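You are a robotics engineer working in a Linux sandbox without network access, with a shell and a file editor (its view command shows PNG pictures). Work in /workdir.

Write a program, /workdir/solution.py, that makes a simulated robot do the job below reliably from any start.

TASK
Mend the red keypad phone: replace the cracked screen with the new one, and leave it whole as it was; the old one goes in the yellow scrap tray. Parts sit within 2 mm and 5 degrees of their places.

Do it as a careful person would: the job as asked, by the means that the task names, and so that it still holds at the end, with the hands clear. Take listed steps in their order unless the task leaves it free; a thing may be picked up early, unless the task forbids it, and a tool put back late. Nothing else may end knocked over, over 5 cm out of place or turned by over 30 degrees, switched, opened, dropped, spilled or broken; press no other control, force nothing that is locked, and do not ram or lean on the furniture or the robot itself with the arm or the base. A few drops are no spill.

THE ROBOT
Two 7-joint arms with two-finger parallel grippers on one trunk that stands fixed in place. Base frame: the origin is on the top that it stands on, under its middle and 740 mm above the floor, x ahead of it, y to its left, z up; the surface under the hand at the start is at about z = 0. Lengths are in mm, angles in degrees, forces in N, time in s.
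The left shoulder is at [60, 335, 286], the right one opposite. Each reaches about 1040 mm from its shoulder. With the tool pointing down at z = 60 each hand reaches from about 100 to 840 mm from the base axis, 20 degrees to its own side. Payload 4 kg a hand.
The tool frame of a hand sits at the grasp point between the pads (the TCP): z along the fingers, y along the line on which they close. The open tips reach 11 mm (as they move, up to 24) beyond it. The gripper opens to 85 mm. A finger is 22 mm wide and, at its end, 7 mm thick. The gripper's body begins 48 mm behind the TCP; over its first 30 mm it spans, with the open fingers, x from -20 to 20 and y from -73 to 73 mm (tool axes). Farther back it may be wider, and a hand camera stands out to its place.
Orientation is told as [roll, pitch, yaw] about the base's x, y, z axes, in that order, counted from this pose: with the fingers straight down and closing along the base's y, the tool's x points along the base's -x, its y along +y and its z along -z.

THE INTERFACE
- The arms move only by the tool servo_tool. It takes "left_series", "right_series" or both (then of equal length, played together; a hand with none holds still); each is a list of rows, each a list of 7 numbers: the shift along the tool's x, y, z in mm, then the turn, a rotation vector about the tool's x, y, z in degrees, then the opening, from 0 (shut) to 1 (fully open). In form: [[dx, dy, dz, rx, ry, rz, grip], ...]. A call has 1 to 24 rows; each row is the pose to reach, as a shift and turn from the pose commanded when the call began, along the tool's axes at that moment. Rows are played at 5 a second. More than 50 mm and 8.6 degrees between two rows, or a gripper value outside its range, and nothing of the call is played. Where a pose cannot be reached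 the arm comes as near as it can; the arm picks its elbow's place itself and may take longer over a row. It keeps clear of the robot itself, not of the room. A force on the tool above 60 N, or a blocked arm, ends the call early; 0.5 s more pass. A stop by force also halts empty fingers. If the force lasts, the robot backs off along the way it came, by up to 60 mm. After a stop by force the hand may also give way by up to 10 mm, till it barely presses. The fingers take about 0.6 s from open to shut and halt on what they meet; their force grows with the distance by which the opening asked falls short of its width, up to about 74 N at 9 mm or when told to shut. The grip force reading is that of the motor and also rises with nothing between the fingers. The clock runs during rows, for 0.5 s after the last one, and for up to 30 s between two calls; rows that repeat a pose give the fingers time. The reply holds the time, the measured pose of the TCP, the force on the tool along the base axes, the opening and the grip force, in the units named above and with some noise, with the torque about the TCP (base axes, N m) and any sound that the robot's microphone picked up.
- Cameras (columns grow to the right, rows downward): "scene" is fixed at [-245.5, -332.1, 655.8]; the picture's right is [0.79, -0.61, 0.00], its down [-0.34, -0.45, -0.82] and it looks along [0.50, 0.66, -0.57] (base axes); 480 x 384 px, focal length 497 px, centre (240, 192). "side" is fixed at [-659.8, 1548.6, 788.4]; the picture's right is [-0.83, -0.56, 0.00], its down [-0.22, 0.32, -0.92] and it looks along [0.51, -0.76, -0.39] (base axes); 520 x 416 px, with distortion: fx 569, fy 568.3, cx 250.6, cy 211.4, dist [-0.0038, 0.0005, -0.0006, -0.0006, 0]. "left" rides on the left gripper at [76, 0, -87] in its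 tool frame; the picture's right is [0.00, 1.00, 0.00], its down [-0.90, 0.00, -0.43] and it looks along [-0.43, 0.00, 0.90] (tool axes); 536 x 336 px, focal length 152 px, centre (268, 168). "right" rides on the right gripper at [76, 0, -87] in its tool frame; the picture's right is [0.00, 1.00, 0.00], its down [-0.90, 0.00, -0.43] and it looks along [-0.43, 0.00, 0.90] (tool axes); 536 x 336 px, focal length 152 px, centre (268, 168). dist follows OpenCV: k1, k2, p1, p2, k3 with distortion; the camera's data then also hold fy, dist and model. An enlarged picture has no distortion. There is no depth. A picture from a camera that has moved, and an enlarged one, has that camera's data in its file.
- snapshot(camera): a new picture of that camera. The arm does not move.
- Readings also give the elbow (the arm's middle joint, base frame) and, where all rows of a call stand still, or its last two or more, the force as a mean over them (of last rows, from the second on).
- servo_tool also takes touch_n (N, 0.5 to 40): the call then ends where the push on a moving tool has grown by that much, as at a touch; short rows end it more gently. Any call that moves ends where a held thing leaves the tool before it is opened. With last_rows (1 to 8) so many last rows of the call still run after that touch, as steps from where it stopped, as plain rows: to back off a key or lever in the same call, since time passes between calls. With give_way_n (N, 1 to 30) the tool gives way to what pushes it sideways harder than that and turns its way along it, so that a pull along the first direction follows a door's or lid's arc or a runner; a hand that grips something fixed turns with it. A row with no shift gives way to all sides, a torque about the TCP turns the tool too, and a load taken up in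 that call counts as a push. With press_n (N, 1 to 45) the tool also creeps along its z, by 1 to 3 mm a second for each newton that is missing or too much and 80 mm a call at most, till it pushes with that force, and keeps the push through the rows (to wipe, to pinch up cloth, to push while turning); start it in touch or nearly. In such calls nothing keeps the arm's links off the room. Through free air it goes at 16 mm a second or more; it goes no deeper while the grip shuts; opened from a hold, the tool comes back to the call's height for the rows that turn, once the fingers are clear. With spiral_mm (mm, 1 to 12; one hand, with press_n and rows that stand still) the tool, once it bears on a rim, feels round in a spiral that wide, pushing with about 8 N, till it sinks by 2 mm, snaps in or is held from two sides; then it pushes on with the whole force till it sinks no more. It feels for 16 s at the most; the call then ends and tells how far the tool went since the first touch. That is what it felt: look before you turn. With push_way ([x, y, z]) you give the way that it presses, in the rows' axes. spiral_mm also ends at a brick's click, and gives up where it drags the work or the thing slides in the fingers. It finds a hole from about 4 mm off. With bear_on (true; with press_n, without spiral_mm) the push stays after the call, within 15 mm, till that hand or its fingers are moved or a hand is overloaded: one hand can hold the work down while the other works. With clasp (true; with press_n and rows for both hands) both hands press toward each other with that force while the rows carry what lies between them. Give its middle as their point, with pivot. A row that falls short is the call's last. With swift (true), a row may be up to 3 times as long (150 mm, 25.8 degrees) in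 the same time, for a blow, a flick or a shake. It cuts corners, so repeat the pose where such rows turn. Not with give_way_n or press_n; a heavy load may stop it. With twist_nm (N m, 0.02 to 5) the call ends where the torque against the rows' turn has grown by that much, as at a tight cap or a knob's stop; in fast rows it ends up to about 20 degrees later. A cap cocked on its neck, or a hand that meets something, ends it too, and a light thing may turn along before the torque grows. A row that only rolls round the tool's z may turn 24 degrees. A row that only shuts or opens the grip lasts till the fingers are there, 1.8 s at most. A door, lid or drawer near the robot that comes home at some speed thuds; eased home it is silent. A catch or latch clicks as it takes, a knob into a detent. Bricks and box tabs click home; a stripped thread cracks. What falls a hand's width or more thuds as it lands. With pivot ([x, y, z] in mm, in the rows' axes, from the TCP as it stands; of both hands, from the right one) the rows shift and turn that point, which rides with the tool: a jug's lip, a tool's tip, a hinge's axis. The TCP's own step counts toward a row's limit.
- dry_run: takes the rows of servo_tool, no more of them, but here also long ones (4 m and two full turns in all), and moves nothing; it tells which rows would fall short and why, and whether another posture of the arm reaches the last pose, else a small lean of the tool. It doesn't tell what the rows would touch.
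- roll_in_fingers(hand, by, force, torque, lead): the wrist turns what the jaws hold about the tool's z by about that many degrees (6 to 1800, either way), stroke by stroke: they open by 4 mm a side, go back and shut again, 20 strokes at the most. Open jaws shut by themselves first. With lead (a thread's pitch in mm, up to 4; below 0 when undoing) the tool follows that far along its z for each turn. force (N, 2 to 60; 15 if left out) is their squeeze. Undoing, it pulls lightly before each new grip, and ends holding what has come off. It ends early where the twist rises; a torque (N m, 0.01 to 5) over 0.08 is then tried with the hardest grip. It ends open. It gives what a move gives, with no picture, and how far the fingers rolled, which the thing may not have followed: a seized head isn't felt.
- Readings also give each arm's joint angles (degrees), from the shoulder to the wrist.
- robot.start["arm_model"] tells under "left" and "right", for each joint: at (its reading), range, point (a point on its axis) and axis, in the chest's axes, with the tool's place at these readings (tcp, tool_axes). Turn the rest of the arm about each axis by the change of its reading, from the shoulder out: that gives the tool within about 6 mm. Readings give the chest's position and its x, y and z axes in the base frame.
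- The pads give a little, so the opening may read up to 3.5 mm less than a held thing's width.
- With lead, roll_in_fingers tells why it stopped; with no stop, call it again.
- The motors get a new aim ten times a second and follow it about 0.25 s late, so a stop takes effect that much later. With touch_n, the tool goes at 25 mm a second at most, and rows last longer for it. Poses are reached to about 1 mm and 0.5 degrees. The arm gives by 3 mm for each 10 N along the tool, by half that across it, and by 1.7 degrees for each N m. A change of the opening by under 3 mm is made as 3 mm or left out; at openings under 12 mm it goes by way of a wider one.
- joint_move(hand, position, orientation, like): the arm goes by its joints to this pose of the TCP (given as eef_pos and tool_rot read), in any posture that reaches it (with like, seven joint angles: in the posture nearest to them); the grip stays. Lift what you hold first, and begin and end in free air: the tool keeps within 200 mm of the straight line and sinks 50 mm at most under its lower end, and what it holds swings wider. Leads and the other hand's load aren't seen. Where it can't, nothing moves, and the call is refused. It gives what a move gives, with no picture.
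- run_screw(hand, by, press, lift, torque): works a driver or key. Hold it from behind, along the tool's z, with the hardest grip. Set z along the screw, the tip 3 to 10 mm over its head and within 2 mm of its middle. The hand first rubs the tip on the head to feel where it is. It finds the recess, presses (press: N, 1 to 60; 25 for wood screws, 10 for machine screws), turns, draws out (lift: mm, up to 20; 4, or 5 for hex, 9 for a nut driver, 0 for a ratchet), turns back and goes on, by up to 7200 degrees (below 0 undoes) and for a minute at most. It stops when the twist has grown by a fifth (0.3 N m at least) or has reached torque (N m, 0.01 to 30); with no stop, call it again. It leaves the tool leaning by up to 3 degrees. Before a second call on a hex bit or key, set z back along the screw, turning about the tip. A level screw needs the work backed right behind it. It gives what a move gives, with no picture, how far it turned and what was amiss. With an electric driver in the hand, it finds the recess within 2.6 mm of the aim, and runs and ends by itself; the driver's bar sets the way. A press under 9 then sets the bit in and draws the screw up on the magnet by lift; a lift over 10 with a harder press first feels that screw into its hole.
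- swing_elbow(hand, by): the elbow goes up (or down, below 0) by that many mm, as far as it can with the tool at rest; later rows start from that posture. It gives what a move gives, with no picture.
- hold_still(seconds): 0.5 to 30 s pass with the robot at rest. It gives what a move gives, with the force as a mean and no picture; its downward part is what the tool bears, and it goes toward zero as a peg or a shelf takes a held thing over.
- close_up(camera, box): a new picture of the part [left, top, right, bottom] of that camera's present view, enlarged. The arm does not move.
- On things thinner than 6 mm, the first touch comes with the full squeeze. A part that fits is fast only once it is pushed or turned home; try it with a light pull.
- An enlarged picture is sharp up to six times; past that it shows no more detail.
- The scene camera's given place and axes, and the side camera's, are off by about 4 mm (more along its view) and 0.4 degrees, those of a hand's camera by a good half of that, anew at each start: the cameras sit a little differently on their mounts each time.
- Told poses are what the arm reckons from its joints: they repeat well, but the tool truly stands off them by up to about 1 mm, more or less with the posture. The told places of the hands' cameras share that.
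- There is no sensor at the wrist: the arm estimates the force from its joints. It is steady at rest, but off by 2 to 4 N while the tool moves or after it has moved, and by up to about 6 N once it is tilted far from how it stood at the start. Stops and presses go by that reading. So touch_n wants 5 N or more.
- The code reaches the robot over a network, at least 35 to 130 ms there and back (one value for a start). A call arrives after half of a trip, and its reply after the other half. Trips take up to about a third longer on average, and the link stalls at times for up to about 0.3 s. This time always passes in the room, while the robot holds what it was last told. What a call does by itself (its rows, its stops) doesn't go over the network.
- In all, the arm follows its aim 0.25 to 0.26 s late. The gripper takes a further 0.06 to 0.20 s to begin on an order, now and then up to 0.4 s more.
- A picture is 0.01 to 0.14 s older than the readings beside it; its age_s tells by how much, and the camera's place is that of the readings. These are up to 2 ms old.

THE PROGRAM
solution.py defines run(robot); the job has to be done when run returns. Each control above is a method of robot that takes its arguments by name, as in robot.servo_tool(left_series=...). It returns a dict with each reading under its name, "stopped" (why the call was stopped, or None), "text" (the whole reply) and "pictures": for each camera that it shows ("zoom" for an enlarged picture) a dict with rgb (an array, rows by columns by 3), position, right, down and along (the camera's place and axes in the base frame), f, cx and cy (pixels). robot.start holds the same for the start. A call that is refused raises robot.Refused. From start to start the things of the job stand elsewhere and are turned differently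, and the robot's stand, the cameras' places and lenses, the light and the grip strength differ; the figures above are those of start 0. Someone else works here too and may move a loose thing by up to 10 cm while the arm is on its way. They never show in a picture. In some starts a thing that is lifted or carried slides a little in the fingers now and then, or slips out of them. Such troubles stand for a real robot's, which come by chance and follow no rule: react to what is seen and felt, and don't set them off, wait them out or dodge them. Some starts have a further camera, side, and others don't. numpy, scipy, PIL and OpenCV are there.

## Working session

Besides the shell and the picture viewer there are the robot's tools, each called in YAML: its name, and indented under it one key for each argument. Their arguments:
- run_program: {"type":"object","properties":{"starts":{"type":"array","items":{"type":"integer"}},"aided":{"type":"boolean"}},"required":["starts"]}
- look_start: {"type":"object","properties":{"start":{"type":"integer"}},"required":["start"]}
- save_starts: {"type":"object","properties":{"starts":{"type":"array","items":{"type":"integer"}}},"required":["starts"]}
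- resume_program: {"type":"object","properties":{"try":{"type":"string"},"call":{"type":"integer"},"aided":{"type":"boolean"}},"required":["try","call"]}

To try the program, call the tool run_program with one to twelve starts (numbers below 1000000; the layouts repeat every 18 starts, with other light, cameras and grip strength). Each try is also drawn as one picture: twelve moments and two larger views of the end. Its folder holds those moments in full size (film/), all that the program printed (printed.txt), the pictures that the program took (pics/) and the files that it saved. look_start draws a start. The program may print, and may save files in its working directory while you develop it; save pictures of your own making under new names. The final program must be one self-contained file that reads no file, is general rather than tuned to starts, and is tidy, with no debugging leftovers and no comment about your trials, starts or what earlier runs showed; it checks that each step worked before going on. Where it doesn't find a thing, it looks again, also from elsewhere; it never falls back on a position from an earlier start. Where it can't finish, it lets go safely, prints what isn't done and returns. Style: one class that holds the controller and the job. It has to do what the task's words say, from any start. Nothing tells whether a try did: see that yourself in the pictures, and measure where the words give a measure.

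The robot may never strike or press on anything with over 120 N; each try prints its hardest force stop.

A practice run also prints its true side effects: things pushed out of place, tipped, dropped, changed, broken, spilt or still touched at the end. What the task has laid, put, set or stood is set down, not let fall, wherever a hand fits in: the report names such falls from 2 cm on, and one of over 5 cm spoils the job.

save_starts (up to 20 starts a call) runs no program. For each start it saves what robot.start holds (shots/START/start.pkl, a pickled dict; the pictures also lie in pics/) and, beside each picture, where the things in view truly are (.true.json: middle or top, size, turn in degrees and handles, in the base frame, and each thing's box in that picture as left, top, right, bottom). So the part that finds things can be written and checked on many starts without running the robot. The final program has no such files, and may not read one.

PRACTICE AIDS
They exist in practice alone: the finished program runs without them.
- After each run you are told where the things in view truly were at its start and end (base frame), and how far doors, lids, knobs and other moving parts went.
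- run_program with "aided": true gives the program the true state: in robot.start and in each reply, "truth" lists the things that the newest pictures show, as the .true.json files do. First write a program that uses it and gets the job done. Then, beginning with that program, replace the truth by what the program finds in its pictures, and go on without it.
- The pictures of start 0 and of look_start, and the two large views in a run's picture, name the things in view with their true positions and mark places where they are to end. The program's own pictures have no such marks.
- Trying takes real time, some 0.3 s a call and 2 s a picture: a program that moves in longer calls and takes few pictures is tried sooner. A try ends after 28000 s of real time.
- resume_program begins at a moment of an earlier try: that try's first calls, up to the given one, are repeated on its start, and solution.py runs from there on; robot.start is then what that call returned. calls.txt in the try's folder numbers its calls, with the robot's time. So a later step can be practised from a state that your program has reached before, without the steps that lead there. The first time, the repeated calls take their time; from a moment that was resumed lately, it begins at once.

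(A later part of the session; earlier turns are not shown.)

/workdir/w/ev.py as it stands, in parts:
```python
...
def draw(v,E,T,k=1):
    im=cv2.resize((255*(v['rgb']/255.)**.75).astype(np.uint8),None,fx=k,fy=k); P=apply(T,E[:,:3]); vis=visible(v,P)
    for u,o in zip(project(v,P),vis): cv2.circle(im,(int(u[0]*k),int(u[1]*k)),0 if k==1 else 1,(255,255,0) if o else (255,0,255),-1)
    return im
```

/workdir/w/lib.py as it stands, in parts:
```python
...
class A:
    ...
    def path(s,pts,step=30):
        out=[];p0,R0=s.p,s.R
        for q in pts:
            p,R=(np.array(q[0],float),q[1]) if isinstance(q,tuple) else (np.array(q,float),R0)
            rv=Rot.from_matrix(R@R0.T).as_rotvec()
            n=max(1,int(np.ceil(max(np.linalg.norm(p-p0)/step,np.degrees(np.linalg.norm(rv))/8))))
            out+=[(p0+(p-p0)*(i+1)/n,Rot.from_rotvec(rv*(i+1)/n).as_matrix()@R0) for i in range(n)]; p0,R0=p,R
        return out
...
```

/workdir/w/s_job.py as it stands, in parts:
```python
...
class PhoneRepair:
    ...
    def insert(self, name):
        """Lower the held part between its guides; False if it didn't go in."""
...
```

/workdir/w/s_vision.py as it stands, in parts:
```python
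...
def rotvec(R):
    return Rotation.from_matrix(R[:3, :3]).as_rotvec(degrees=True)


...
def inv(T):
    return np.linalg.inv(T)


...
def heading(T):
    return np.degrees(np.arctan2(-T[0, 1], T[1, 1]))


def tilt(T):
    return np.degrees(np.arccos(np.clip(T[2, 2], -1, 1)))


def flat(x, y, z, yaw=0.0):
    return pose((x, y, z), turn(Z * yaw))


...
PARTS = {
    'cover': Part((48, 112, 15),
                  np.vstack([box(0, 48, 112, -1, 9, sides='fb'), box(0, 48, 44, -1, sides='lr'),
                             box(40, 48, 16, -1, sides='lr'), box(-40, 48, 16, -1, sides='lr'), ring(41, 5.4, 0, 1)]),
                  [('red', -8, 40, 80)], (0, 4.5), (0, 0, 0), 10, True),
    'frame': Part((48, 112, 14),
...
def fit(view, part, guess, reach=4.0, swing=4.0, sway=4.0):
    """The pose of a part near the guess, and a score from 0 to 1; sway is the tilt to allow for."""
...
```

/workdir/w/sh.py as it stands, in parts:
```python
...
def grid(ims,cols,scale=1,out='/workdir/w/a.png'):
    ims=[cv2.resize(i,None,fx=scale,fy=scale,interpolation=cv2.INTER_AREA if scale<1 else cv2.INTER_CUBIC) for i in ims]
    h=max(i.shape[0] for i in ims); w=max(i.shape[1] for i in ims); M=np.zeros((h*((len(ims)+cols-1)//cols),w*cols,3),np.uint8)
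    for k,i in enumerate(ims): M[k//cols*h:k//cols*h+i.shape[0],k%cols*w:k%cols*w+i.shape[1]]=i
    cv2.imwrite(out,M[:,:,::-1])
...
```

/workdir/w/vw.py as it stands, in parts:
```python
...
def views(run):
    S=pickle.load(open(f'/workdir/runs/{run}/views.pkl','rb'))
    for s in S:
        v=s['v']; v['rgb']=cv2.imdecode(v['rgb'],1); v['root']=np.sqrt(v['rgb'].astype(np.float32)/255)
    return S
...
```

```bash
cd /workdir/w; cat s_vision.py; cat s_dev.py; cat x_drop.py
```

```text
"""Replace the cracked screen of the red keypad phone.

The left hand takes the phone apart onto the ribbed rest and builds it up again. The right hand
brings the new screen to the rest and takes the cracked one to the scrap tray. Both hands lean,
so that one corner of each pad grips a part while the hand camera looks down on it.

Poses are 4 x 4 matrices in the base frame (mm). A part's frame sits in the middle of its top face,
with y along the phone toward the camera end and z up.
"""
import re
from collections import namedtuple
from functools import partial

import cv2
import numpy as np
from scipy.ndimage import gaussian_filter1d
from scipy.spatial.transform import Rotation

X, Y, Z = np.eye(3)


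# ---------------------------------------------------------------- geometry

def turn(rotvec):
    return Rotation.from_rotvec(rotvec, degrees=True).as_matrix()


def rotvec(R):
    return Rotation.from_matrix(R[:3, :3]).as_rotvec(degrees=True)


def pose(p=(0, 0, 0), R=np.eye(3)):
    T = np.eye(4)
    T[:3, :3], T[:3, 3] = R, p
    return T


def inv(T):
    return np.linalg.inv(T)


def apply(T, points):
    return np.asarray(points, float) @ T[:3, :3].T + T[:3, 3]


def moved(T, shift):
    return pose(T[:3, 3] + shift, T[:3, :3])


def heading(T):
    return np.degrees(np.arctan2(-T[0, 1], T[1, 1]))


def tilt(T):
    return np.degrees(np.arccos(np.clip(T[2, 2], -1, 1)))


def flat(x, y, z, yaw=0.0):
    return pose((x, y, z), turn(Z * yaw))


def wrap(angle, period=360):
    return (angle + period / 2) % period - period / 2


def gap(A, B):
    """Shift and turn from pose B to pose A, along the base axes."""
    return A[:3, 3] - B[:3, 3], rotvec(A[:3, :3] @ B[:3, :3].T)


def blend(A, B, share):
    shift, spin = gap(B, A)
    return pose(A[:3, 3] + share * shift, turn(share * spin) @ A[:3, :3])


def fingertip(opening):
    """How far the pads reach beyond the TCP."""
    return np.sqrt(57.5 ** 2 - (opening / 2 - 5.5) ** 2) - 33


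def gripper_boxes(opening):
    """Opposite corners, in the tool frame, of boxes round one finger's pad and links and round the body."""
    half, tip = opening / 2, fingertip(opening)
    return np.array([((-12, half - 0.7, tip - 37), (12, half + 8, tip + 0.5)),
                     ((-14, half + 4, tip - 45), (14, half + 14, tip - 9)),
                     ((-20, half - 1, -60), (20, half + 32, tip - 42)),
                     ((-37, -60, -130), (37, 60, -62))])


# ---------------------------------------------------------------- shapes
# An edge point is (x, y, z, outward normal, sign); sign is +1 where it is brighter outside,
# -1 where it is darker outside and 0 where that depends on the background.

def line(a, b, normal, sign=0, spacing=1.5):
    count = max(2, int(np.linalg.norm(np.subtract(b, a)) / spacing) + 1)
    return np.array([[*p, *normal, sign] for p in np.linspace(a, b, count)])


def box(y, width, length, z=0.0, corner=1.0, sign=0, sides='lrfb', spacing=1.5):
    a, b, c = width / 2, length / 2, corner
    ends = {'l': ((-a, y - b + c, z), (-a, y + b - c, z), -X), 'r': ((a, y - b + c, z), (a, y + b - c, z), X),
            'f': ((c - a, y + b, z), (a - c, y + b, z), Y), 'b': ((c - a, y - b, z), (a - c, y - b, z), -Y)}
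    return np.vstack([line(*ends[side], sign, spacing) for side in sides])


def ring(y, radius, z=0.0, sign=0):
    normals = [turn(Z * a) @ X for a in range(0, 360, 15)]
    return np.array([[*(radius * n + (0, y, z)), *n, sign] for n in normals])


# size: width, length, thickness; patches: (colour, y, width, length) areas on the top face;
# grip: y of the pad corners and their depth under the top; seat: its place from the cover's top;
# rim: how far above its seat it stands when it hangs on the guides; snaps: whether it clicks in.
Part = namedtuple('Part', 'size edges patches grip seat rim snaps')

SCREEN_EDGES = [box(0, 33.7, 41.7), box(-15.4, 14, 11, sides='lrf')]
BATTERY_EDGES = [box(-4.8, 30, 40, corner=1.5, sign=-1), box(20.9, 30, 9.5, corner=1.5, sign=-1, sides='lrf')]
BATTERY_PATCHES = [('grey', -4.6, 26, 36), ('blue', 21, 26, 7)]
BATTERY_IN_FRAME = pose((0, -19, 0))
PARTS = {
    'cover': Part((48, 112, 15),
                  np.vstack([box(0, 48, 112, -1, 9, sides='fb'), box(0, 48, 44, -1, sides='lr'),
                             box(40, 48, 16, -1, sides='lr'), box(-40, 48, 16, -1, sides='lr'), ring(41, 5.4, 0, 1)]),
                  [('red', -8, 40, 80)], (0, 4.5), (0, 0, 0), 10, True),
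    'frame': Part((48, 112, 14),
                  np.vstack([box(0, 47.6, 110.4, -5, 9, spacing=4), box(25, 22, 13, 0, 4, -1), box(40.8, 8.6, 8.6, 0, 1, -1)]
                            + [edges - (0, 19, 0, 0, 0, 0, 0) for edges in BATTERY_EDGES]),
                  [('grey', 0, 40, 100), ('blue', 2, 26, 7)], (-5, 12), (0, 0, -1), 6.5, True),
    'battery': Part((34, 54, 5), np.vstack(BATTERY_EDGES), BATTERY_PATCHES, (0, 3.5), (0, -19, -1), 5.5, False),
    'board': Part((39, 100, 1.2),
                  np.vstack([box(0.2, 38.8, 100, 0, 2), box(30.9, 26, 26, 1.6, 1.5, -1), box(-20.2, 16, 25.2, 1, 1.5)]),
                  [('green', 4, 34, 22), ('green', -42, 34, 12), ('grey', 30, 22, 22)], (0, 3.3), (0, 0, -9.2), 3.5, True),
    'plate': Part((34, 42, 1.6),
                  np.vstack([box(0, 33.7, 41.6), box(10, 21.8, 9.9, 0, 3, 1), box(-10, 21.8, 9.9, 0, 3, 1)]),
                  [('grey', 0, 30, 38)], (0, 2.5), (0, 26, -10.6), 1.5, False),
    'cracked screen': Part((34, 42, 3.4), np.vstack(SCREEN_EDGES),
                           [('grey', 6, 19, 17), ('orange', -15.5, 11, 8)], (0, 3.2), (0, 26, -12.2), 4.8, False),
    'new screen': Part((34, 42, 3.4), np.vstack(SCREEN_EDGES + [box(6, 22, 20, 0, 1.5, 1)]),
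                       [('green', 6, 19, 17), ('orange', -15.5, 11, 8)], (0, 3.2), (0, 26, -12.2), 4.8, False),
}
SURE, FOUND = 0.88, 0.68
HUES = {'red': (2, 16), 'orange': (30, 13), 'yellow': (48, 14), 'green': (135, 40), 'blue': (205, 25)}


# ---------------------------------------------------------------- vision
# A view is a picture's dict, with the camera's place corrected and the hand's pose and opening added.

def camera_pose(picture):
    return pose(picture['position'], np.transpose([picture['right'], picture['down'], picture['along']]))


def project(view, points):
    d = np.asarray(points, float) - view['position']
    depth = np.maximum(d @ view['along'], 1e-3)
    return np.stack([view['cx'] + view['f'] * (d @ view['right']) / depth,
                     view['cy'] + view['f'] * (d @ view['down']) / depth], -1)


def sample(view, points, layer='root'):
    uv = np.clip(project(view, points) - 0.5, -1e4, 1e4).astype(np.float32)
    return cv2.remap(view[layer], uv[..., 0], uv[..., 1], cv2.INTER_LINEAR, borderMode=cv2.BORDER_REPLICATE)


def visible(view, points):
    """Which points lie within the picture and are not behind the gripper."""
    height, width = view['rgb'].shape[:2]
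    uv = project(view, points)
    seen = (uv > 2).all(-1) & (uv[..., 0] < width - 2) & (uv[..., 1] < height - 2)
    if 'tool' not in view:
        return seen
    to_tool = inv(view['tool'])
    eye, ray = apply(to_tool, view['position']), apply(to_tool, points)
    ray = ray - eye
    ray[..., 1] = np.abs(ray[..., 1] + eye[1]) - eye[1]
    for low, high in gripper_boxes(view['opening']):
        with np.errstate(divide='ignore', invalid='ignore'):
            a, b = (low - eye) / ray, (high - eye) / ray
        enter, leave = np.minimum(a, b).max(-1), np.maximum(a, b).min(-1)
        seen &= ~((enter < leave) & (enter < 1) & (leave > 0))
    return seen


def colour_map(root, colour):
    """How well each pixel fits the colour, from 0 to 1."""
    hue, saturation, value = cv2.split(cv2.cvtColor(root * root, cv2.COLOR_RGB2HSV))
    vivid = np.clip((saturation - 0.27) / 0.16, 0, 1) * np.clip((value - 0.06) / 0.06, 0, 1)
    if colour == 'grey':
        return 1 - np.clip((saturation - 0.36) / 0.16, 0, 1) * np.clip((value - 0.08) / 0.08, 0, 1)
    middle, spread = HUES[colour]
    return vivid * np.clip((spread - np.abs(wrap(hue - middle))) / 6 + 1, 0, 1)


def edge_response(view, edges, T, reach):
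    """Offsets along the normals, and each edge point's contrast at these offsets."""
    points, normals = apply(T, edges[:, :3]), edges[:, 3:6] @ T[:3, :3].T
    along = np.cross(T[:3, 2], normals)
    step = max(0.08, reach / 30)
    count = int(reach / step) + 4
    offsets = np.arange(-count, count + 1) * step
    rays = points[:, None] + offsets[:, None] * normals[:, None]
    profile = np.mean([sample(view, rays + t * along[:, None]) for t in (-0.5, 0, 0.5)], 0)
    pixel = np.median((points - view['position']) @ view['along']) / view['f']
    blur = max(1.2 * step, 0.6 * pixel)
    slope = gaussian_filter1d(profile, blur / step, axis=1, order=1) * 2.5 * np.hypot(blur, pixel) / step
    contrast = np.linalg.norm(slope, axis=2)
    contrast[slope.sum(2) * edges[:, 6:] < 0] = 0
    return offsets[4:-4], contrast[:, 4:-4]


def vote(view, edges, T, reach, swing):
    """The shift (up to reach) and turn (up to swing) in the part's plane that meets most edges."""
    lever = np.radians(np.cross(edges[:, :3], edges[:, 3:6])[:, 2])
    longest = np.abs(lever).max()
    offsets, contrast = edge_response(view, edges, T, 1.2 * reach + swing * longest)
    votes, step = contrast / (contrast + 0.08), offsets[1] - offsets[0]
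    shifts = np.arange(-reach, reach + step / 2, step)
    normals, group = np.unique(edges[:, 3:5].round(2), axis=0, return_inverse=True)
    best = (-1, 0, 0, 0)
    for angle in np.linspace(-swing, swing, 2 * int(swing * longest / step) + 1):
        index = np.rint((shifts + angle * lever[:, None] - offsets[0]) / step).astype(int)
        met = np.take_along_axis(votes, np.clip(index, 0, len(offsets) - 1), 1)
        total = sum(np.interp(shifts[:, None] * n[0] + shifts * n[1], shifts, met[group.ravel() == k].sum(0))
                    for k, n in enumerate(normals))
        i, j = np.unravel_index(total.argmax(), total.shape)
        best = max(best, (total[i, j], shifts[i], shifts[j], angle))
    return T @ flat(best[1], best[2], 0, best[3])


def refine(view, edges, T, freedom, reaches):
    """Least-squares fit of the edges; freedom is the expected error in x, y, z and the three turns.

    Gives the pose and the share of the edge points that lie on an edge of the picture.
    """
    start, prior, rows = T, np.diag(1 / np.square(freedom)), np.arange(len(edges))
    for reach in reaches:
        offsets, contrast = edge_response(view, edges, T, reach)
        before, inner, after = contrast[:, :-2], contrast[:, 1:-1], contrast[:, 2:]
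        peaks = inner * (inner >= before) * (inner > after)
        k = (peaks * np.exp(-0.5 * (offsets[1:-1] / reach) ** 2)).argmax(1)
        a, b, c = before[rows, k], inner[rows, k], after[rows, k]
        found = offsets[k + 1] + (offsets[1] - offsets[0]) * np.clip(0.5 * (a - c) / (a - 2 * b + c - 1e-9), -1, 1)
        trust = np.clip((peaks[rows, k] - 0.03) / 0.08, 0, 1)
        normals = edges[:, 3:6] @ T[:3, :3].T
        planes = np.cross(apply(T, edges[:, :3]) + found[:, None] * normals - view['position'],
                          np.cross(T[:3, 2], normals))
        planes /= np.linalg.norm(planes, axis=1)[:, None]
        for round_ in range(5):
            arms = edges[:, :3] @ T[:3, :3].T
            miss = ((arms + T[:3, 3] - view['position']) * planes).sum(1)
            J = np.c_[planes, np.radians(np.cross(arms, planes))]
            weight = trust / (1 + (miss / (reach * (0.3 if round_ else 1))) ** 2) / 0.09
            step = -np.linalg.solve(J.T @ (J * weight[:, None]) + prior,
                                    J.T @ (weight * miss) + prior @ np.concatenate(gap(T, start)))
            T = pose(T[:3, 3] + step[:3], turn(step[3:]) @ T[:3, :3])
    return T, float(np.mean(trust * (np.abs(miss) < 0.6 * reach)))


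def colour_fit(view, part, T):
    """How well the worst of the part's coloured areas agrees with the picture."""
    fits = [1.0]
    for colour, y, width, length in part.patches:
        u, v = np.meshgrid(np.linspace(-width / 2, width / 2, 9), y + np.linspace(-length / 2, length / 2, 9))
        points = apply(T, np.dstack([u, v, 0 * u]))
        seen = visible(view, points)
        if seen.sum() > 8:
            fits.append(colour_map(sample(view, points), colour)[seen].mean())
    return min(fits)


def fit(view, part, guess, reach=4.0, swing=4.0, sway=4.0):
    """The pose of a part near the guess, and a score from 0 to 1; sway is the tilt to allow for."""
    grain = max(1.0, np.linalg.norm(guess[:3, 3] - view['position']) / view['f'] / 0.5)
    T, score = guess, 0.0
    for reaches in ((1.5, 1.0), (0.8, 0.6, 0.5)):
        edges = part.edges[visible(view, apply(T, part.edges[:, :3]))]
        if len(edges) < 0.4 * len(part.edges):
            return guess, 0.0
        if T is guess:
            T = vote(view, edges, T, reach, swing)
        T, score = refine(view, edges, T, (20, 20, 2 * sway, sway, sway, 20), grain * np.array(reaches))
    return T, score * min(1.0, colour_fit(view, part, T) / 0.6)


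def best_of(results):
    return max(results, key=lambda result: result[1])


def fit_widely(view, part, guess):
    """As fit, for a part that may lie askew or higher than thought."""
    sight = guess[:3, 3] - view['position']
    best = (guess, 0.0)
    for nearer in (0, 0.06, -0.06):
        for lean in ((0, 0), (14, 0), (-14, 0), (0, 16), (0, -16), (28, 0), (-28, 0), (0, 32), (0, -32)):
            tried = moved(guess, -nearer * sight) @ pose(R=turn((*lean, 0)))
            best = best_of([best, fit(view, part, tried, 7, 8, 8)])
            if best[1] > SURE:
                return best
    return best_of([best, fit(view, part, best[0], 2, 3, 8)])


def top_view(view, middle, half):
    """The picture seen from straight above at 1 mm a pixel, and which of its pixels are valid."""
    x, y = np.meshgrid(np.arange(-half, half + 1.0), np.arange(-half, half + 1.0))
    points = np.dstack([x, y, 0 * x]) + middle
    return sample(view, points), visible(view, points)


def candidates(view, part, middle, half, count=6):
    """Rough level poses where the part's edges and colours best match the picture."""
    root, seen = top_view(view, middle, half)
    smooth = cv2.GaussianBlur(root, (0, 0), 0.7)
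    gx, gy = (cv2.Sobel(smooth, cv2.CV_32F, dx, 1 - dx) / 4 for dx in (1, 0))
    norm = (gx * gx + gy * gy).sum(2) + 0.04 ** 2
    inner = cv2.erode(seen.astype(np.uint8), np.ones((5, 5), np.uint8))
    layers = [cv2.GaussianBlur(m.sum(2) / norm * inner, (0, 0), 1.2) for m in (gx * gx - gy * gy, 2 * gx * gy)]
    layers += [colour_map(root, patch[0]) * seen for patch in part.patches]
    size = int(np.hypot(*part.size[:2]) / 2) + 3
    found = []
    for yaw in np.arange(-180, 180, 6 if size < 45 else 4):
        T = flat(size, size, 0, yaw)
        stamps = np.zeros((len(layers), 2 * size + 1, 2 * size + 1), np.float32)
        u, v = np.rint(apply(T, part.edges[:, :3])[:, :2]).astype(int).T
        angle = 2 * (np.arctan2(part.edges[:, 4], part.edges[:, 3]) + np.radians(yaw))
        np.add.at(stamps[0], (v, u), 2 * np.cos(angle) / len(u))
        np.add.at(stamps[1], (v, u), 2 * np.sin(angle) / len(u))
        for stamp, (_, y, width, length) in zip(stamps[2:], part.patches):
            corners = apply(T, [(i * width / 2, y + j * length / 2, 0) for i, j in ((-1, -1), (1, -1), (1, 1), (-1, 1))])
            cv2.fillConvexPoly(stamp, np.rint(corners[:, :2]).astype(np.int32), 1)
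            stamp /= stamp.sum() * len(part.patches)
        match = sum(cv2.filter2D(layer.astype(np.float32), -1, stamp, borderType=cv2.BORDER_CONSTANT)
                    for layer, stamp in zip(layers, stamps))
        for _ in range(2):
            _, score, _, (u, v) = cv2.minMaxLoc(match)
            found.append((score, u, v, yaw))
            cv2.circle(match, (u, v), 15, -1, -1)
    kept = []
    for _, u, v, yaw in sorted(found, reverse=True):
        if all(np.hypot(u - a, v - b) > 8 or abs(wrap(yaw - c)) > 20 for a, b, c in kept):
            kept.append((u, v, yaw))
            if len(kept) == count:
                break
    return [flat(middle[0] + u - half, middle[1] + v - half, middle[2], yaw) for u, v, yaw in kept]


def search(view, part, middle, half):
    """The best pose of the part within half of the middle, and its score."""
    best = (None, 0.0)
    for guess in candidates(view, part, middle, half):
        T, score = fit_widely(view, part, guess)
        if tilt(T) < 50 and -6 < T[2, 3] < 55:
            best = best_of([best, (T, score)])
        if best[1] > SURE:
            break
    return best


def find_areas(view, colour, middle, half, size):
    """Level poses of the rectangles of this colour and size (x, y), the nearest to the middle first."""
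    root, seen = top_view(view, middle, half)
    mask = ((colour_map(root, colour) > 0.5) & seen).astype(np.uint8)
    mask = cv2.morphologyEx(cv2.morphologyEx(mask, cv2.MORPH_OPEN, np.ones((3, 3))), cv2.MORPH_CLOSE, np.ones((9, 9)))
    areas = []
    for contour in cv2.findContours(mask, cv2.RETR_EXTERNAL, cv2.CHAIN_APPROX_NONE)[0]:
        (u, v), sides, yaw = cv2.minAreaRect(contour)
        if (sides[0] > sides[1]) != (size[0] > size[1]):
            sides, yaw = sides[::-1], yaw + 90
        if all(0.88 < ratio < 1.35 for ratio in np.divide(sides, size)):
            areas.append(flat(middle[0] + u - half, middle[1] + v - half, middle[2], wrap(yaw, 180)))
    return sorted(areas, key=lambda T: np.linalg.norm(T[:3, 3] - middle))


def camera_error(view, tool, opening):
    """How far the hand camera sits off its told place (tool axes), from the light strips on the pads."""
    edges = []
    for side in (-1, 1):
        inner, outer = side * (opening / 2 + 2.07), side * (opening / 2 + 6.87)
        edges += [line((inner, -2, 0), (inner, -32, 0), side * X, 1), line((outer, -12, 0), (outer, -32, 0), side * X, -1),
                  line((inner + side, -34.7, 0), (outer - side, -34.7, 0), Y, 1, 0.3),
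                  line((inner, 0, 0), (outer - side, 0, 0), Y, 0, 0.5)]
    edges = np.vstack(edges)
    told = tool @ pose((11, 0, fingertip(opening)), np.eye(3)[:, (1, 2, 0)])
    sight = apply(told, (0, -17, 0)) - view['position']
    results = [refine(view, edges, vote(view, edges, moved(told, farther * sight), 9, 0),
                      (50, 50, 50, 0.01, 0.01, 0.01), (1.2, 0.7, 0.5)) for farther in (-0.06, -0.03, 0, 0.03, 0.06)]
    T, score = best_of(results)
    return tool[:3, :3].T @ (told[:3, 3] - T[:3, 3]) - (2.15, 0, 0.5), score


# ---- development logging
import pickle as _pk, traceback as _tb, time as _time
np.set_printoptions(precision=2, suppress=True, linewidth=220)
_KEY={'cover':'red battery cover','frame':'inner frame','board':'keypad board','plate':'backing plate','bare frame':'inner frame'}
def _p(T): return 'None' if T is None else '%s r%s'%(T[:3,3],rotvec(T))
class Dev(PhoneRepair):
    def __init__(s,robot):
        s.f=open('log.txt','w',buffering=1); s.shots=[]; s.truth=None; s.depth=0; s.notes=[]
        for m in ('close_up','snapshot'):
            def wrap_(fn):
                def g(**k):
                    r=fn(**k); s.truth=r.get('truth'); return r
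                return g
            try: setattr(robot,m,wrap_(getattr(robot,m)))
            except Exception as e: print('nowrap',e)
        for h in SIDE:
            if h not in robot.start.setdefault('pictures',{}): robot.start['pictures'][h]=robot.snapshot(camera=h)['pictures'][h]
        super().__init__(robot); s.states=[]
    def save(s,tag):
        s.states.append((s.reply['clock'],tag,_pk.dumps({k:getattr(s,k) for k in 'aim asked camera_shift phone places trail holding in_hand slots pinch sounds'.split()})))
    def log(s,*a): print('%6.1f'%s.reply['clock'],' '*s.depth,*a,file=s.f)
    def note(s,t): s.notes.append(t); s.log('**',t)
    def tr(s,name):
        t=[t for t in s.truth or [] if _KEY.get(name,name) in t['name'] and 'centre' in t and (name!='battery' or 'cover' not in t['name'])]
        return 'true %s %s %s'%(t[0]['centre'],t[0]['yaw']+90,t[0]['tilt']) if t else ''
    def play(s,hand,poses,loaded=False,**o):
        ok=super().play(hand,poses,loaded,**o); t=s.reply['text']
        h=[l for l in t.split('\n') if l.startswith('heard')]
        if h: s.log('~',h)
        if not ok and 'changed by as much' not in (s.reply['stopped'] or ''):
            s.log('!!',hand,(s.reply['stopped'] or '')[:110],[l[:200] for l in t.split('\n') if 'out of reach' in l],s.tool(hand)[:3,3],'goal',poses[-1][:3,3]); s.notes.append('!'+(s.reply['stopped'] or ': reach').split(': ')[1][:22])
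        return ok
    def view(s,hand,picture):
        v=super().view(hand,picture); d={k:x for k,x in v.items() if k!='root'}; d['rgb']=cv2.imencode('.jpg',v['rgb'],[1,95,cv2.IMWRITE_JPEG_SAMPLING_FACTOR,cv2.IMWRITE_JPEG_SAMPLING_FACTOR_444])[1]
        s.shots.append(dict(v=d,hand=hand,truth=s.truth,clock=s.reply['clock'])); return v
    def measure(s,hand,name,guess):
        T=super().measure(hand,name,guess); sh=s.shots[-1]; sh.update(name=name,guess=guess,T=T)
        v=dict(sh['v']); v['rgb']=cv2.imdecode(v['rgb'],1); v['root']=np.sqrt(v['rgb'].astype(np.float32)/255)
        F,sc=fit(v,PARTS[name],guess if T is None else T,1,1)
        s.log('measure #%d'%(len(s.shots)-1),name,_p(T),'free %.2f dz %.1f'%(sc,F[2,3]-(guess if T is None else T)[2,3]),'d',None if T is None else gap(T,guess)[0],s.tr(name),'w',s.opening(hand)); return T
    def settle(s,hand,goal,*tol):
        t=s.reply['clock']; ok=super().settle(hand,goal,*tol); s.log('settle',*gap(s.tool(hand),goal),'%.0fs'%(s.reply['clock']-t)); return ok
    def touch(s,hand,depth,force=6):
        a=s.tool(hand); r=super().touch(hand,depth,force); s.log('touch %.1f'%depth,r,*gap(s.tool(hand),a)); return r
    def press(s,limit):
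        a=s.tool('left'); F=[]; m=s.move
        def mv(*x,**k):
            r=m(*x,**k); F.append(s.reply['left_ft_force']); return r
        s.move=mv; super().press(limit); del s.move; s.log('press',s.clicked,F[-2:],gap(s.tool('left'),a)[0])
        if len(F)>1: s.notes.append('p%.0f%s'%(F[-2][2],'' if s.clicked else '-'))
    def off_seat(s,name):
        r=super().off_seat(name); s.log('off_seat',np.array(r),_p(inv(s.seat(name))@s.places[name])); return r
def _wrap(m):
    def g(s,*a,**k):
        d=[x if isinstance(x,(str,int,float)) else _p(x) if isinstance(x,np.ndarray) and x.shape==(4,4) else '..' for x in a]
        s.log('>',m,*d); s.depth+=1; t0=s.reply['clock']; s.save((m,*[x for x in a if isinstance(x,str)]))
        try: r=getattr(PhoneRepair,m)(s,*a,**k)
        finally: s.depth-=1
        if m in('take_apart','survey'): s.log(s.reply['left_joint angles'],s.reply['left_elbow'])
        if m in('drag','press_home') and (m=='drag' or s.depth>1): s.notes.append(m)
        if m=='rock': s.notes.append('R%.0f'%(s.reply['clock']-t0)+''.join(x[0] for x in s.sounds))
        if m=='find': s.log('< found #%d'%(len(s.shots)-1),_p(s.places[a[1]]),s.tr(a[1])); s.notes.append('F')
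        elif m=='come_in': s.log('<',s.camera_shift[a[0]])
        elif m=='find_tray': s.log('<',r,_p(s.places.get('tray')))
        elif m in('survey','take_apart'): s.log('<',_p(s.phone),_p(s.places['rest']))
        elif r is not None: s.log('<',m,_p(r) if isinstance(r,np.ndarray) else r)
        if m=='choose_grip' and r!=GRIPS[0]: s.notes.append('g%s'%(r,))
        if m in('carry','insert','reach_down') and not r: s.notes.append(m[0]+'-')
        return r
    setattr(Dev,m,g)
for _m in 'come_in survey take_apart find pick tap carry put_down lay_out insert press_home install find_tray tray_goal scrap choose_grip reach_down in_tray drag take_off rock'.split(): _wrap(_m)
def _finish(d):
    print(d.reply['clock'],' '.join(d.notes)); _pk.dump(d.shots,open('views.pkl','wb')); _pk.dump(d.states,open('states.pkl','wb'))
def run(robot):
    d=Dev(robot)
    try: d.run()
    except Exception: print(_tb.format_exc()[-900:])
    _finish(d)

# ---- harness: lets parts go in mid-carry
import zlib as _z
class Drop(Dev):
    def __init__(s,robot):
        super().__init__(robot); s.rng=np.random.default_rng(_z.crc32(robot.start['pictures']['left']['rgb'].tobytes())); s.done=set(); s.armed=False
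    def carry(s,goal):
        hand,name=s.holding; key=(name,hand,int(goal[1,3]//70))
        s.armed=key not in s.done and s.rng.random()<DROP_P and np.linalg.norm(gap(goal,s.places[name])[0])>90; s.done.add(key)
        try: return super().carry(goal)
        finally: s.armed=False
    def move(s,hand,*goals,**k):
        if s.armed and len(goals)>4:
            s.armed=False; i=s.rng.integers(1,len(goals)); name=s.holding[1]
            super().move(hand,*goals[:i+1],**k)
            T=s.tool(hand)@s.in_hand; d=np.r_[s.rng.uniform(-12,12,2),0]; yaw=s.rng.uniform(-22,22)
            T2=pose(T[:3,3]+d,turn(Z*yaw)@T[:3,:3]); tool=T2@inv(s.in_hand); P=s.outline(tool)
            tool[2,3]+=max(0,s.ground(P,name).max()+4-P[:,2].min())
            super().move(hand,moved(s.aim[hand],Z*(tool[2,3]-s.aim[hand][2,3])),tool,step=8)
            s.note('|%s@%.0f %.0f,%.0f,%.0f:'%(name[:3],s.reply['clock'],*T2[:2,3],yaw))
            s.grip(hand,PARTS[name].size[0]+8); s.move(hand,moved(goals[i],Z*10)); s.grip(hand,PARTS[name].size[0]-11)
            return False
        return super().move(hand,*goals,**k)
DROP_P=0.6
def run(robot):
    d=Drop(robot)
    try: d.run()
    except Exception: print(_tb.format_exc()[-900:])
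    _finish(d)
```

```bash
cd /workdir; ls; ls -d */ | head -50; ls tries 2>/dev/null | tail -20; cat w/vw.py | head -30; cat w/lg.sh
```

```text
pics
runs
shots
solution.py
start0
w
pics/
runs/
shots/
start0/
w/
import sys,pickle; sys.path.insert(0,'/workdir/w')
from ev import *
exec(open('/workdir/w/s_job.py').read())
def views(run):
    S=pickle.load(open(f'/workdir/runs/{run}/views.pkl','rb'))
    for s in S:
        v=s['v']; v['rgb']=cv2.imdecode(v['rgb'],1); v['root']=np.sqrt(v['rgb'].astype(np.float32)/255)
    return S
if __name__=='__main__':
    S=views(sys.argv[1]); ims=[]
    for i in map(int,sys.argv[4:]):
        s=S[i]; im=draw(s['v'],PARTS[s['name']].edges,s['T'] if s['T'] is not None else s['guess']) if 'name' in s else s['v']['rgb'].copy()
        cv2.putText(im,f"{i} {s.get('name','')} {'NONE' if s.get('T',0) is None else ''}",(2,14),0,.5,(255,0,255)); ims.append(im)
    grid(ims,int(sys.argv[2]),float(sys.argv[3]))
#!/bin/bash
# lg.sh RUN from to : compact log between clock times
awk -v a=$2 -v b=$3 '$1>=a && $1<=b' /workdir/runs/$1/log.txt | sed -E 's/ +/ /g; s/\[ /[/g; s/ \]/]/g; s/-0\. /0 /g; s/ d \[[^]]*\]//; s/the commanded pose is now the measured one//' | grep -v -E "${4:-XXXX}" | cut -c1-170
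```

```bash
cd /workdir/w; ls ../runs | tail -30; cat ev.py | head -30; cat > t_bias.py <<'E'
import sys; sys.path.insert(0,'/workdir/w')
from vw import *
import glob,os
np.set_printoptions(precision=2,suppress=True,linewidth=200)
KEY={'cover':'red battery cover','frame':'inner frame','board':'keypad board','plate':'backing plate'}
rows={}
for run in sorted(glob.glob('/workdir/runs/045_*')):
    S=views(os.path.basename(run))
    for i,s in enumerate(S):
        n=s.get('name')
        if n is None or s['T'] is None: continue
        t=[t for t in s['truth'] or [] if KEY.get(n,n) in t['name'] and 'centre' in t]
        if not t or t[0]['tilt']>0.6: continue
        L=flat(*s['T'][:3,3],heading(s['T']))
        F,sc=fit(s['v'],PARTS[n],L)
        e=rotvec(inv(L)@F)
        rows.setdefault(n,[]).append([e[0],e[1],F[2,3]-L[2,3],sc,L[1,3]<450])
for n,r in rows.items():
    r=np.array(r)
    for k in (0,1):
        q=r[r[:,4]==k]
        if len(q): print(n,'phone' if k else 'rest',len(q),'mean',q.mean(0)[:4],'sd',q.std(0)[:4],'min',q.min(0)[:4],'max',q.max(0)[:3])
E
python3 t_bias.py
```

```text
038_start2
038_start3
038_start4
039_start15
040_start0
040_start1
040_start14
040_start16
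040_start2
040_start5
040_start6
040_start7
041_start2
042_start14
042_start16
042_start7
043_start0
043_start14
043_start5
044_start0
044_start14
044_start5
045_start0
045_start13
045_start14
045_start2
045_start5
045_start6
045_start7
045_start9
import sys,time; sys.path.insert(0,'/workdir/w')
from s_vision import *; from sh import *
np.set_printoptions(precision=2,suppress=True,linewidth=200)
MOUNT=pose((75.5,0,-87.1),np.array([[0,1,0],[-.9024,0,-.431],[-.431,0,.9024]]).T)
KEY={'cover':'red battery cover','frame':'inner frame','board':'keypad board','plate':'backing plate','cracked':'cracked screen','new screen':'new screen'}
def raw(s):
    v=dict(s['cam']); v['root']=np.sqrt(v['rgb'].astype(np.float32)/255); return v,pose(v['position'],np.array([v['right'],v['down'],v['along']]).T)@inv(MOUNT)
def load(run):
    S=shots(run); err={}
    for s in S:
        v,t=raw(s)
        if s['tag']=='fingers': err[s['hand']]=camera_error(v,t,s['w'])
        if s['hand'] in err: v['position']=v['position']+t[:3,:3]@err[s['hand']][0]
        v['tool']=t; v['opening']=s['w']; s['v']=v
    return S,err
def true(s,n):
    t=[t for t in s['truth'] if t['name']==KEY.get(n,n)]
    if not t: return None
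    t=t[0]; P=PARTS[n if n!='cracked' else 'cracked screen']; top={'board':-.2}.get(n,P.size[2]/2)
    return flat(*t['centre'][:2],t['centre'][2]+top,t['yaw']+90)
def draw(v,E,T,k=1):
    im=cv2.resize((255*(v['rgb']/255.)**.75).astype(np.uint8),None,fx=k,fy=k); P=apply(T,E[:,:3]); vis=visible(v,P)
    for u,o in zip(project(v,P),vis): cv2.circle(im,(int(u[0]*k),int(u[1]*k)),0 if k==1 else 1,(255,255,0) if o else (255,0,255),-1)
    return im
cover rest 27 mean [ 0.32 -0.36  1.05  0.96] sd [0.94 0.56 0.95 0.04] min [-1.44 -1.89 -0.8   0.87] max [1.58 0.42 3.03]
cover phone 56 mean [-0.34 -0.42 -0.29  0.95] sd [0.65 0.36 0.59 0.04] min [-2.14 -1.29 -1.41  0.81] max [0.51 0.54 1.38]
frame rest 24 mean [-0.17 -0.25  0.56  0.96] sd [0.28 0.4  0.77 0.02] min [-0.64 -1.59 -0.76  0.92] max [0.42 0.16 2.38]
frame phone 56 mean [-0.18 -0.05 -0.1   0.93] sd [0.33 0.47 0.59 0.04] min [-0.98 -1.4  -1.04  0.85] max [0.67 1.62 1.5 ]
board rest 27 mean [-0.26 -0.   -0.53  0.97] sd [0.38 0.39 0.78 0.03] min [-1.53 -0.79 -1.91  0.91] max [0.61 0.99 0.96]
board phone 57 mean [-0.62 -0.9  -0.72  0.95] sd [0.72 0.98 0.54 0.06] min [-3.15 -4.18 -2.26  0.7 ] max [1.22 1.53 0.31]
plate rest 32 mean [ 0.62 -0.72 -0.03  0.99] sd [0.37 0.45 0.51 0.02] min [-0.24 -1.75 -0.89  0.92] max [1.44 0.17 1.12]
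plate phone 59 mean [ 1.   -0.66 -0.22  0.96] sd [0.41 0.33 0.67 0.03] min [ 0.07 -1.27 -1.93  0.87] max [1.81 0.43 1.21]
cracked screen rest 30 mean [-0.2   0.16  0.92  0.97] sd [0.57 0.52 0.76 0.05] min [-2.47 -1.11 -0.01  0.87] max [0.55 0.94 2.68]
cracked screen phone 26 mean [ 0.32 -0.5   0.4   0.95] sd [0.82 0.59 0.43 0.03] min [-1.54 -1.34 -0.04  0.89] max [1.55 1.14 1.53]
new screen rest 24 mean [ 0.22 -0.12 -0.68  0.97] sd [0.61 0.56 0.68 0.04] min [-0.96 -2.09 -2.02  0.86] max [1.69 0.83 0.74]
new screen phone 38 mean [ 0.17 -0.37 -0.44  0.98] sd [0.56 0.69 0.73 0.03] min [-1.28 -1.63 -2.03  0.87] max [1.25 1.81 1.47]
```

```bash
cd /workdir/w; cat > t_b2.py <<'E'
import sys; sys.path.insert(0,'/workdir/w')
from vw import *
import glob,os
ims=[]
for run in sorted(glob.glob('/workdir/runs/045_*')):
    S=views(os.path.basename(run))
    for i,s in enumerate(S):
        n=s.get('name')
        if n!='board' or s['T'] is None or s['T'][1,3]>450: continue
        t=[t for t in s['truth'] or [] if 'keypad board' in t['name'] and 'centre' in t]
        if not t or t[0]['tilt']>0.6: continue
        L=flat(*s['T'][:3,3],heading(s['T']))
        F,sc=fit(s['v'],PARTS[n],L)
        e=rotvec(inv(L)@F)
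        if abs(e[0])>1.2 or abs(e[1])>2 or sc<.9:
            print(run[-11:],i,e,round(F[2,3]-L[2,3],1),round(sc,2),t[0]['centre'],s['v']['opening'])
            ims.append(draw(s['v'],PARTS[n].edges,F))
grid(ims[:6],2,1.2)
E
python3 t_b2.py
```

```text
/045_start0 15 [-2.18 -0.69 -0.02] -0.6 0.94 [175.0, 340.0, 23.0] 48.8
045_start13 52 [-1.04 -3.91 -0.13] -1.2 0.93 [175.0, 339.0, 34.0] 38.9
045_start14 52 [-3.15  0.25  0.03] -0.0 0.81 [175.0, 340.0, 24.0] 38.9
045_start14 70 [-1.41 -2.03  0.03] -1.0 0.91 [175.0, 341.0, 36.0] 38.9
/045_start2 16 [-0.07 -2.4   0.02] -0.1 0.88 [175.0, 340.0, 38.0] 38.9
/045_start2 51 [ 0.65 -0.8  -0.1 ] -1.2 0.85 [175.0, 340.0, 34.0] 38.9
/045_start2 52 [ 1.22 -0.21 -0.  ] -0.5 0.92 [175.0, 340.0, 24.0] 38.9
/045_start5 13 [-1.59 -0.43 -0.05] -0.7 0.95 [175.0, 340.0, 23.0] 48.8
/045_start5 51 [-1.61 -2.98 -0.05] -1.5 0.89 [175.0, 340.0, 35.0] 38.8
/045_start5 52 [-2.14 -4.18  0.04] -1.5 0.86 [175.0, 340.0, 24.0] 38.8
/045_start6 16 [-1.23 -1.84 -0.01] -0.3 0.7 [176.0, 340.0, 38.0] 38.9
/045_start6 58 [ 0.25 -1.15 -0.1 ] -0.8 0.77 [175.0, 339.0, 33.0] 38.9
/045_start6 59 [ 0.69 -0.35 -0.01] -0.8 0.76 [175.0, 340.0, 24.0] 38.9
/045_start7 54 [-2.1  -2.94 -0.07] -1.4 0.89 [175.0, 339.0, 33.0] 38.8
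```

View /workdir/w/a.png

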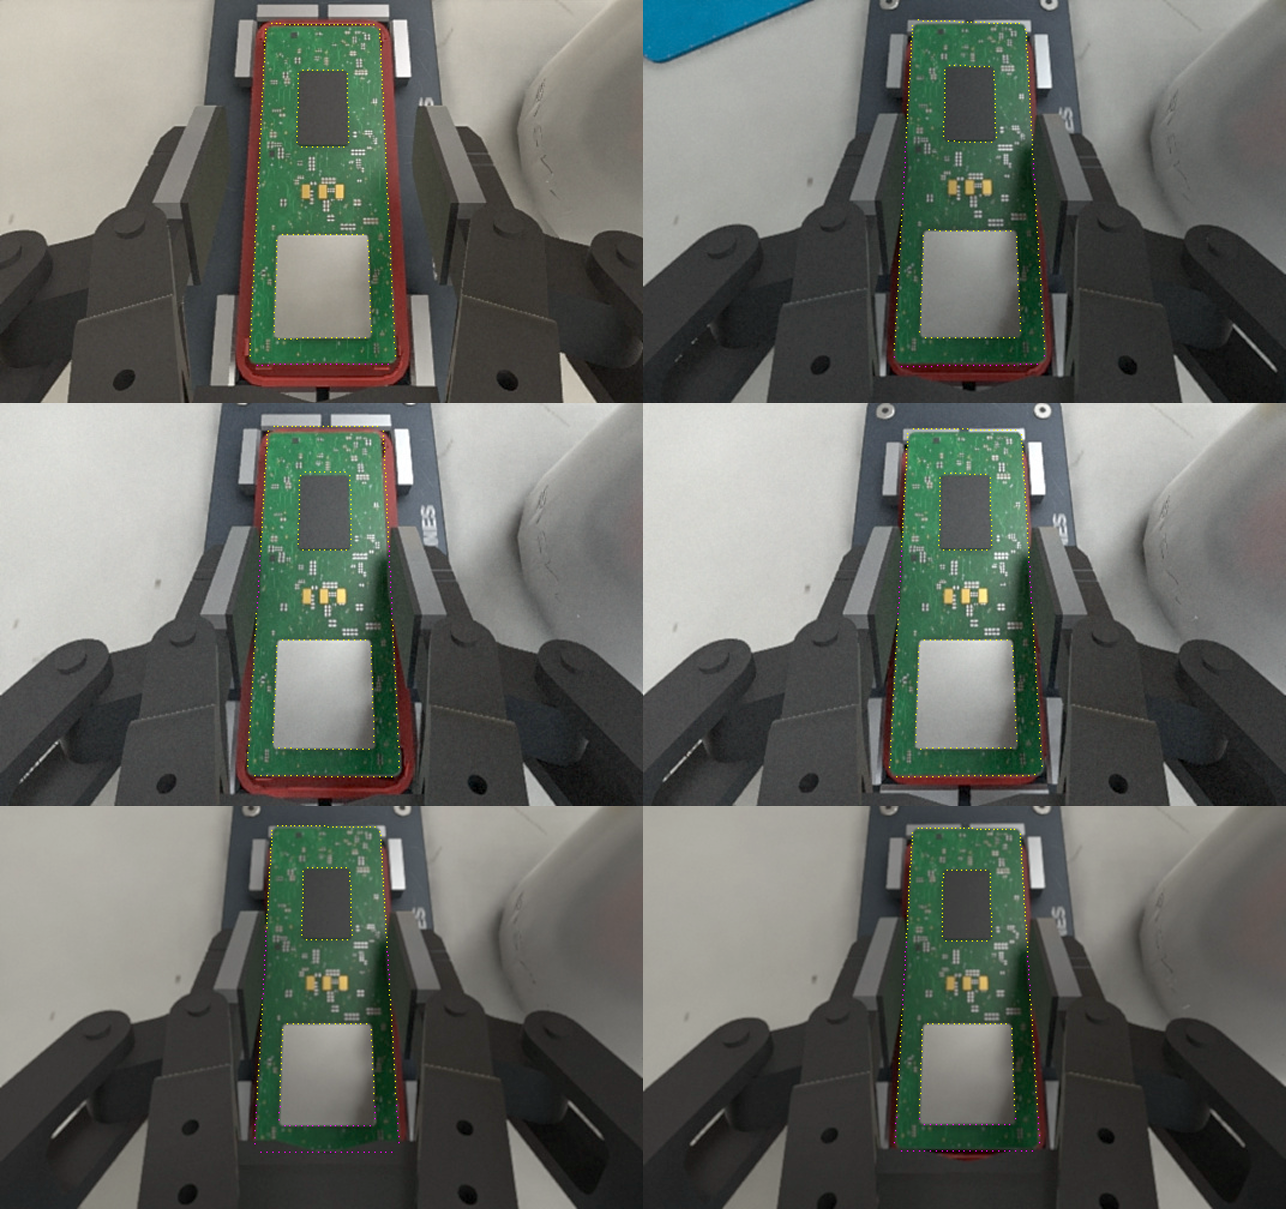

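```bash
cd /workdir/w; cat > t_b3.py <<'E'
import sys; sys.path.insert(0,'/workdir/w')
from vw import *
import glob,os
KEY={'cover':'red battery cover','frame':'inner frame','board':'keypad board','plate':'backing plate'}
for run in sorted(glob.glob('/workdir/runs/045_*')+glob.glob('/workdir/runs/038_*')):
    try: S=views(os.path.basename(run))
    except Exception: continue
    for i,s in enumerate(S):
        n=s.get('name')
        if n is None or s['T'] is None: continue
        t=[t for t in s['truth'] or [] if KEY.get(n,n) in t['name'] and 'centre' in t]
        if not t: continue
        if tilt(s['T'])<1.5 and t[0]['tilt']<2: continue
        if t[0]['tilt']>7: continue
        g=s['guess']; part=PARTS[n]
        F,sc=fit(s['v'],part,g)
        L=flat(*F[:2,3],g[2,3],heading(F))
        C,sc2=fit(s['v'],part,L,1,1,.01)
        C2,sc3=fit(s['v'],part,flat(*g[:3,3],heading(g)),4,4,.01)
        print(run[-11:],i,n,'true',t[0]['tilt'],'free',rotvec(inv(L)@F)[:2],'dz %.1f'%(F[2,3]-g[2,3]),'%.2f'%sc,'lvl %.2f %.2f'%(sc2,sc3),'guess tilt %.1f'%tilt(g),'res %.1f'%tilt(s['T']))
E
python3 t_b3.py
```

```text
/038_start0 16 frame true 4 free [-4.5   0.97] dz -1.5 0.92 lvl 0.67 0.67 guess tilt 0.0 res 4.6
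/038_start0 17 frame true 4 free [-4.7  -0.32] dz -0.4 0.94 lvl 0.62 0.61 guess tilt 4.6 res 4.6
/038_start0 62 cracked screen true 3 free [ 0.03 -1.75] dz -1.4 1.00 lvl 0.92 0.92 guess tilt 0.0 res 1.7
/038_start0 65 cracked screen true 3 free [-0.3  -1.89] dz -0.1 1.00 lvl 1.00 1.00 guess tilt 1.7 res 1.9
/038_start0 66 cracked screen true 4 free [-0.73 -3.27] dz -0.2 0.87 lvl 0.79 0.80 guess tilt 1.9 res 1.9
/038_start0 68 cracked screen true 0 free [ 0.35 -1.2 ] dz 1.2 0.98 lvl 0.94 0.94 guess tilt 0.0 res 1.9
038_start12 29 plate true 7 free [8.74 0.68] dz -0.4 0.99 lvl 0.74 0.74 guess tilt 7.6 res 8.8
038_start12 30 plate true 7 free [8.52 0.44] dz 0.1 0.99 lvl 0.66 0.65 guess tilt 8.8 res 8.8
038_start12 51 cracked screen true 0 free [1.32 5.32] dz 1.2 0.91 lvl 0.89 0.90 guess tilt 0.1 res 5.4
038_start12 59 cracked screen true 0 free [-1.12 -1.74] dz -1.0 0.97 lvl 0.83 0.83 guess tilt 0.0 res 1.9
038_start14 21 board true 4 free [3.96 2.13] dz -0.1 0.90 lvl 0.77 0.77 guess tilt 0.0 res 4.7
038_start14 22 board true 4 free [4.14 0.92] dz 0.1 0.94 lvl 0.55 0.58 guess tilt 5.1 res 5.1
038_start14 64 cracked screen true 0 free [5.36 0.49] dz 1.2 0.92 lvl 0.93 0.93 guess tilt 0.7 res 5.4
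038_start15 16 frame true 4 free [ 2.78 -2.05] dz -1.5 0.78 lvl 0.62 0.62 guess tilt 0.0 res 4.5
038_start15 17 frame true 4 free [ 3.75 -1.94] dz -0.2 0.91 lvl 0.72 0.73 guess tilt 4.5 res 4.5
038_start15 52 new screen true 0 free [4.67 0.43] dz 4.8 0.93 lvl 0.85 0.85 guess tilt 0.0 res 4.7
038_start15 53 new screen true 0 free [5.6  0.36] dz 0.2 0.99 lvl 0.73 0.72 guess tilt 4.7 res 5.4
038_start16 54 cracked screen true 0 free [ 0.64 -1.47] dz -0.5 0.91 lvl 0.93 0.93 guess tilt 1.3 res 1.5
038_start16 55 cracked screen true 0 free [-1.2  -0.62] dz 0.6 0.96 lvl 0.92 0.95 guess tilt 1.5 res 1.5
038_start16 78 frame true 7 free [-7.18 -0.23] dz -0.7 0.92 lvl 0.59 0.59 guess tilt 7.3 res 7.2
038_start16 79 frame true 7 free [-8.29 -0.33] dz -1.5 0.82 lvl 0.48 0.48 guess tilt 7.2 res 7.2
/038_start2 17 frame true 4 free [ 0.7  -1.48] dz -1.5 0.82 lvl 0.59 0.59 guess tilt 0.0 res 4.5
/038_start2 18 frame true 4 free [ 3.87 -0.48] dz -1.4 0.87 lvl 0.71 0.71 guess tilt 4.5 res 4.5
/038_start2 82 frame true 5 free [3.83 0.94] dz -1.6 0.79 lvl 0.60 0.60 guess tilt 0.0 res 4.6
/038_start2 83 frame true 5 free [ 3.88 -1.75] dz -0.7 0.90 lvl 0.78 0.78 guess tilt 4.6 res 4.6
/038_start3 18 board true 5 free [4.53 0.87] dz 0.1 0.97 lvl 0.67 0.67 guess tilt 0.0 res 4.7
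/038_start3 19 board true 5 free [4.78 1.21] dz -0.2 0.90 lvl 0.62 0.62 guess tilt 4.8 res 4.8
/038_start3 75 board true 0 free [-3.05 -4.4 ] dz -1.3 0.79 lvl 0.72 0.71 guess tilt 0.1 res 5.4
/038_start4 47 new screen true 2 free [0.17 2.56] dz 0.4 0.93 lvl 0.93 0.93 guess tilt 0.1 res 0.1
/045_start0 52 board true 0 free [-0.51 -1.62] dz -2.1 0.94 lvl 0.62 0.62 guess tilt 0.3 res 1.7
045_start13 43 cracked screen true 0 free [-1.32 -1.26] dz -0.5 0.94 lvl 0.88 0.88 guess tilt 0.0 res 1.9
045_start14 31 new screen true 2 free [-0.42  1.97] dz -1.0 0.95 lvl 0.85 0.85 guess tilt 0.0 res 0.0
045_start14 52 board true 0 free [-3.15  0.25] dz -0.3 0.81 lvl 0.81 0.82 guess tilt 0.2 res 3.1
045_start14 53 board true 0 free [-3.41 -5.5 ] dz 0.6 0.77 lvl 0.70 0.70 guess tilt 3.1 res 6.4
045_start14 54 board true 5 free [-2.23 -0.44] dz -0.5 0.85 lvl 0.70 0.69 guess tilt 0.7 res 0.7
045_start14 55 board true 6 free [-1.4   1.48] dz -0.9 0.84 lvl 0.81 0.81 guess tilt 0.3 res 0.3
045_start14 56 board true 5 free [-1.95 -1.24] dz 0.3 0.82 lvl 0.79 0.79 guess tilt 0.3 res 0.3
045_start14 57 board true 6 free [-2.39  1.9 ] dz -0.2 0.82 lvl 0.78 0.78 guess tilt 0.3 res 0.3
045_start14 58 board true 5 free [-1.91 -0.19] dz -0.2 0.84 lvl 0.78 0.78 guess tilt 0.1 res 0.1
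045_start14 59 board true 6 free [-0.67  0.73] dz -1.0 0.89 lvl 0.79 0.79 guess tilt 0.4 res 0.4
045_start14 60 board true 5 free [-2.22 -0.78] dz -0.3 0.84 lvl 0.68 0.68 guess tilt 0.4 res 0.4
045_start14 61 board true 5 free [-0.88  0.17] dz -1.1 0.91 lvl 0.78 0.78 guess tilt 0.1 res 0.1
045_start14 62 board true 5 free [-2.41 -0.29] dz -0.6 0.84 lvl 0.64 0.67 guess tilt 0.6 res 0.6
045_start14 63 board true 6 free [-2.31  1.23] dz -0.4 0.81 lvl 0.65 0.65 guess tilt 0.4 res 0.4
045_start14 64 board true 5 free [-1.88 -0.27] dz -0.3 0.82 lvl 0.69 0.70 guess tilt 0.2 res 0.2
045_start14 65 board true 5 free [0.85 3.98] dz -1.8 0.93 lvl 0.71 0.70 guess tilt 0.2 res 0.2
045_start14 66 board true 5 free [-2.1  -0.55] dz -0.4 0.87 lvl 0.74 0.74 guess tilt 0.6 res 0.7
/045_start5 31 new screen true 2 free [1.43 2.3 ] dz 0.7 0.93 lvl 0.78 0.78 guess tilt 0.1 res 0.1
/045_start9 42 cracked screen true 0 free [-1.53 -1.01] dz 0.4 1.00 lvl 0.99 0.99 guess tilt 0.0 res 1.7
/045_start9 51 board true 0 free [-0.75 -2.64] dz -2.2 0.99 lvl 0.72 0.72 guess tilt 0.1 res 2.7
/045_start9 52 board true 2 free [0.55 1.29] dz -0.5 0.94 lvl 0.94 0.94 guess tilt 0.6 res 0.6
```

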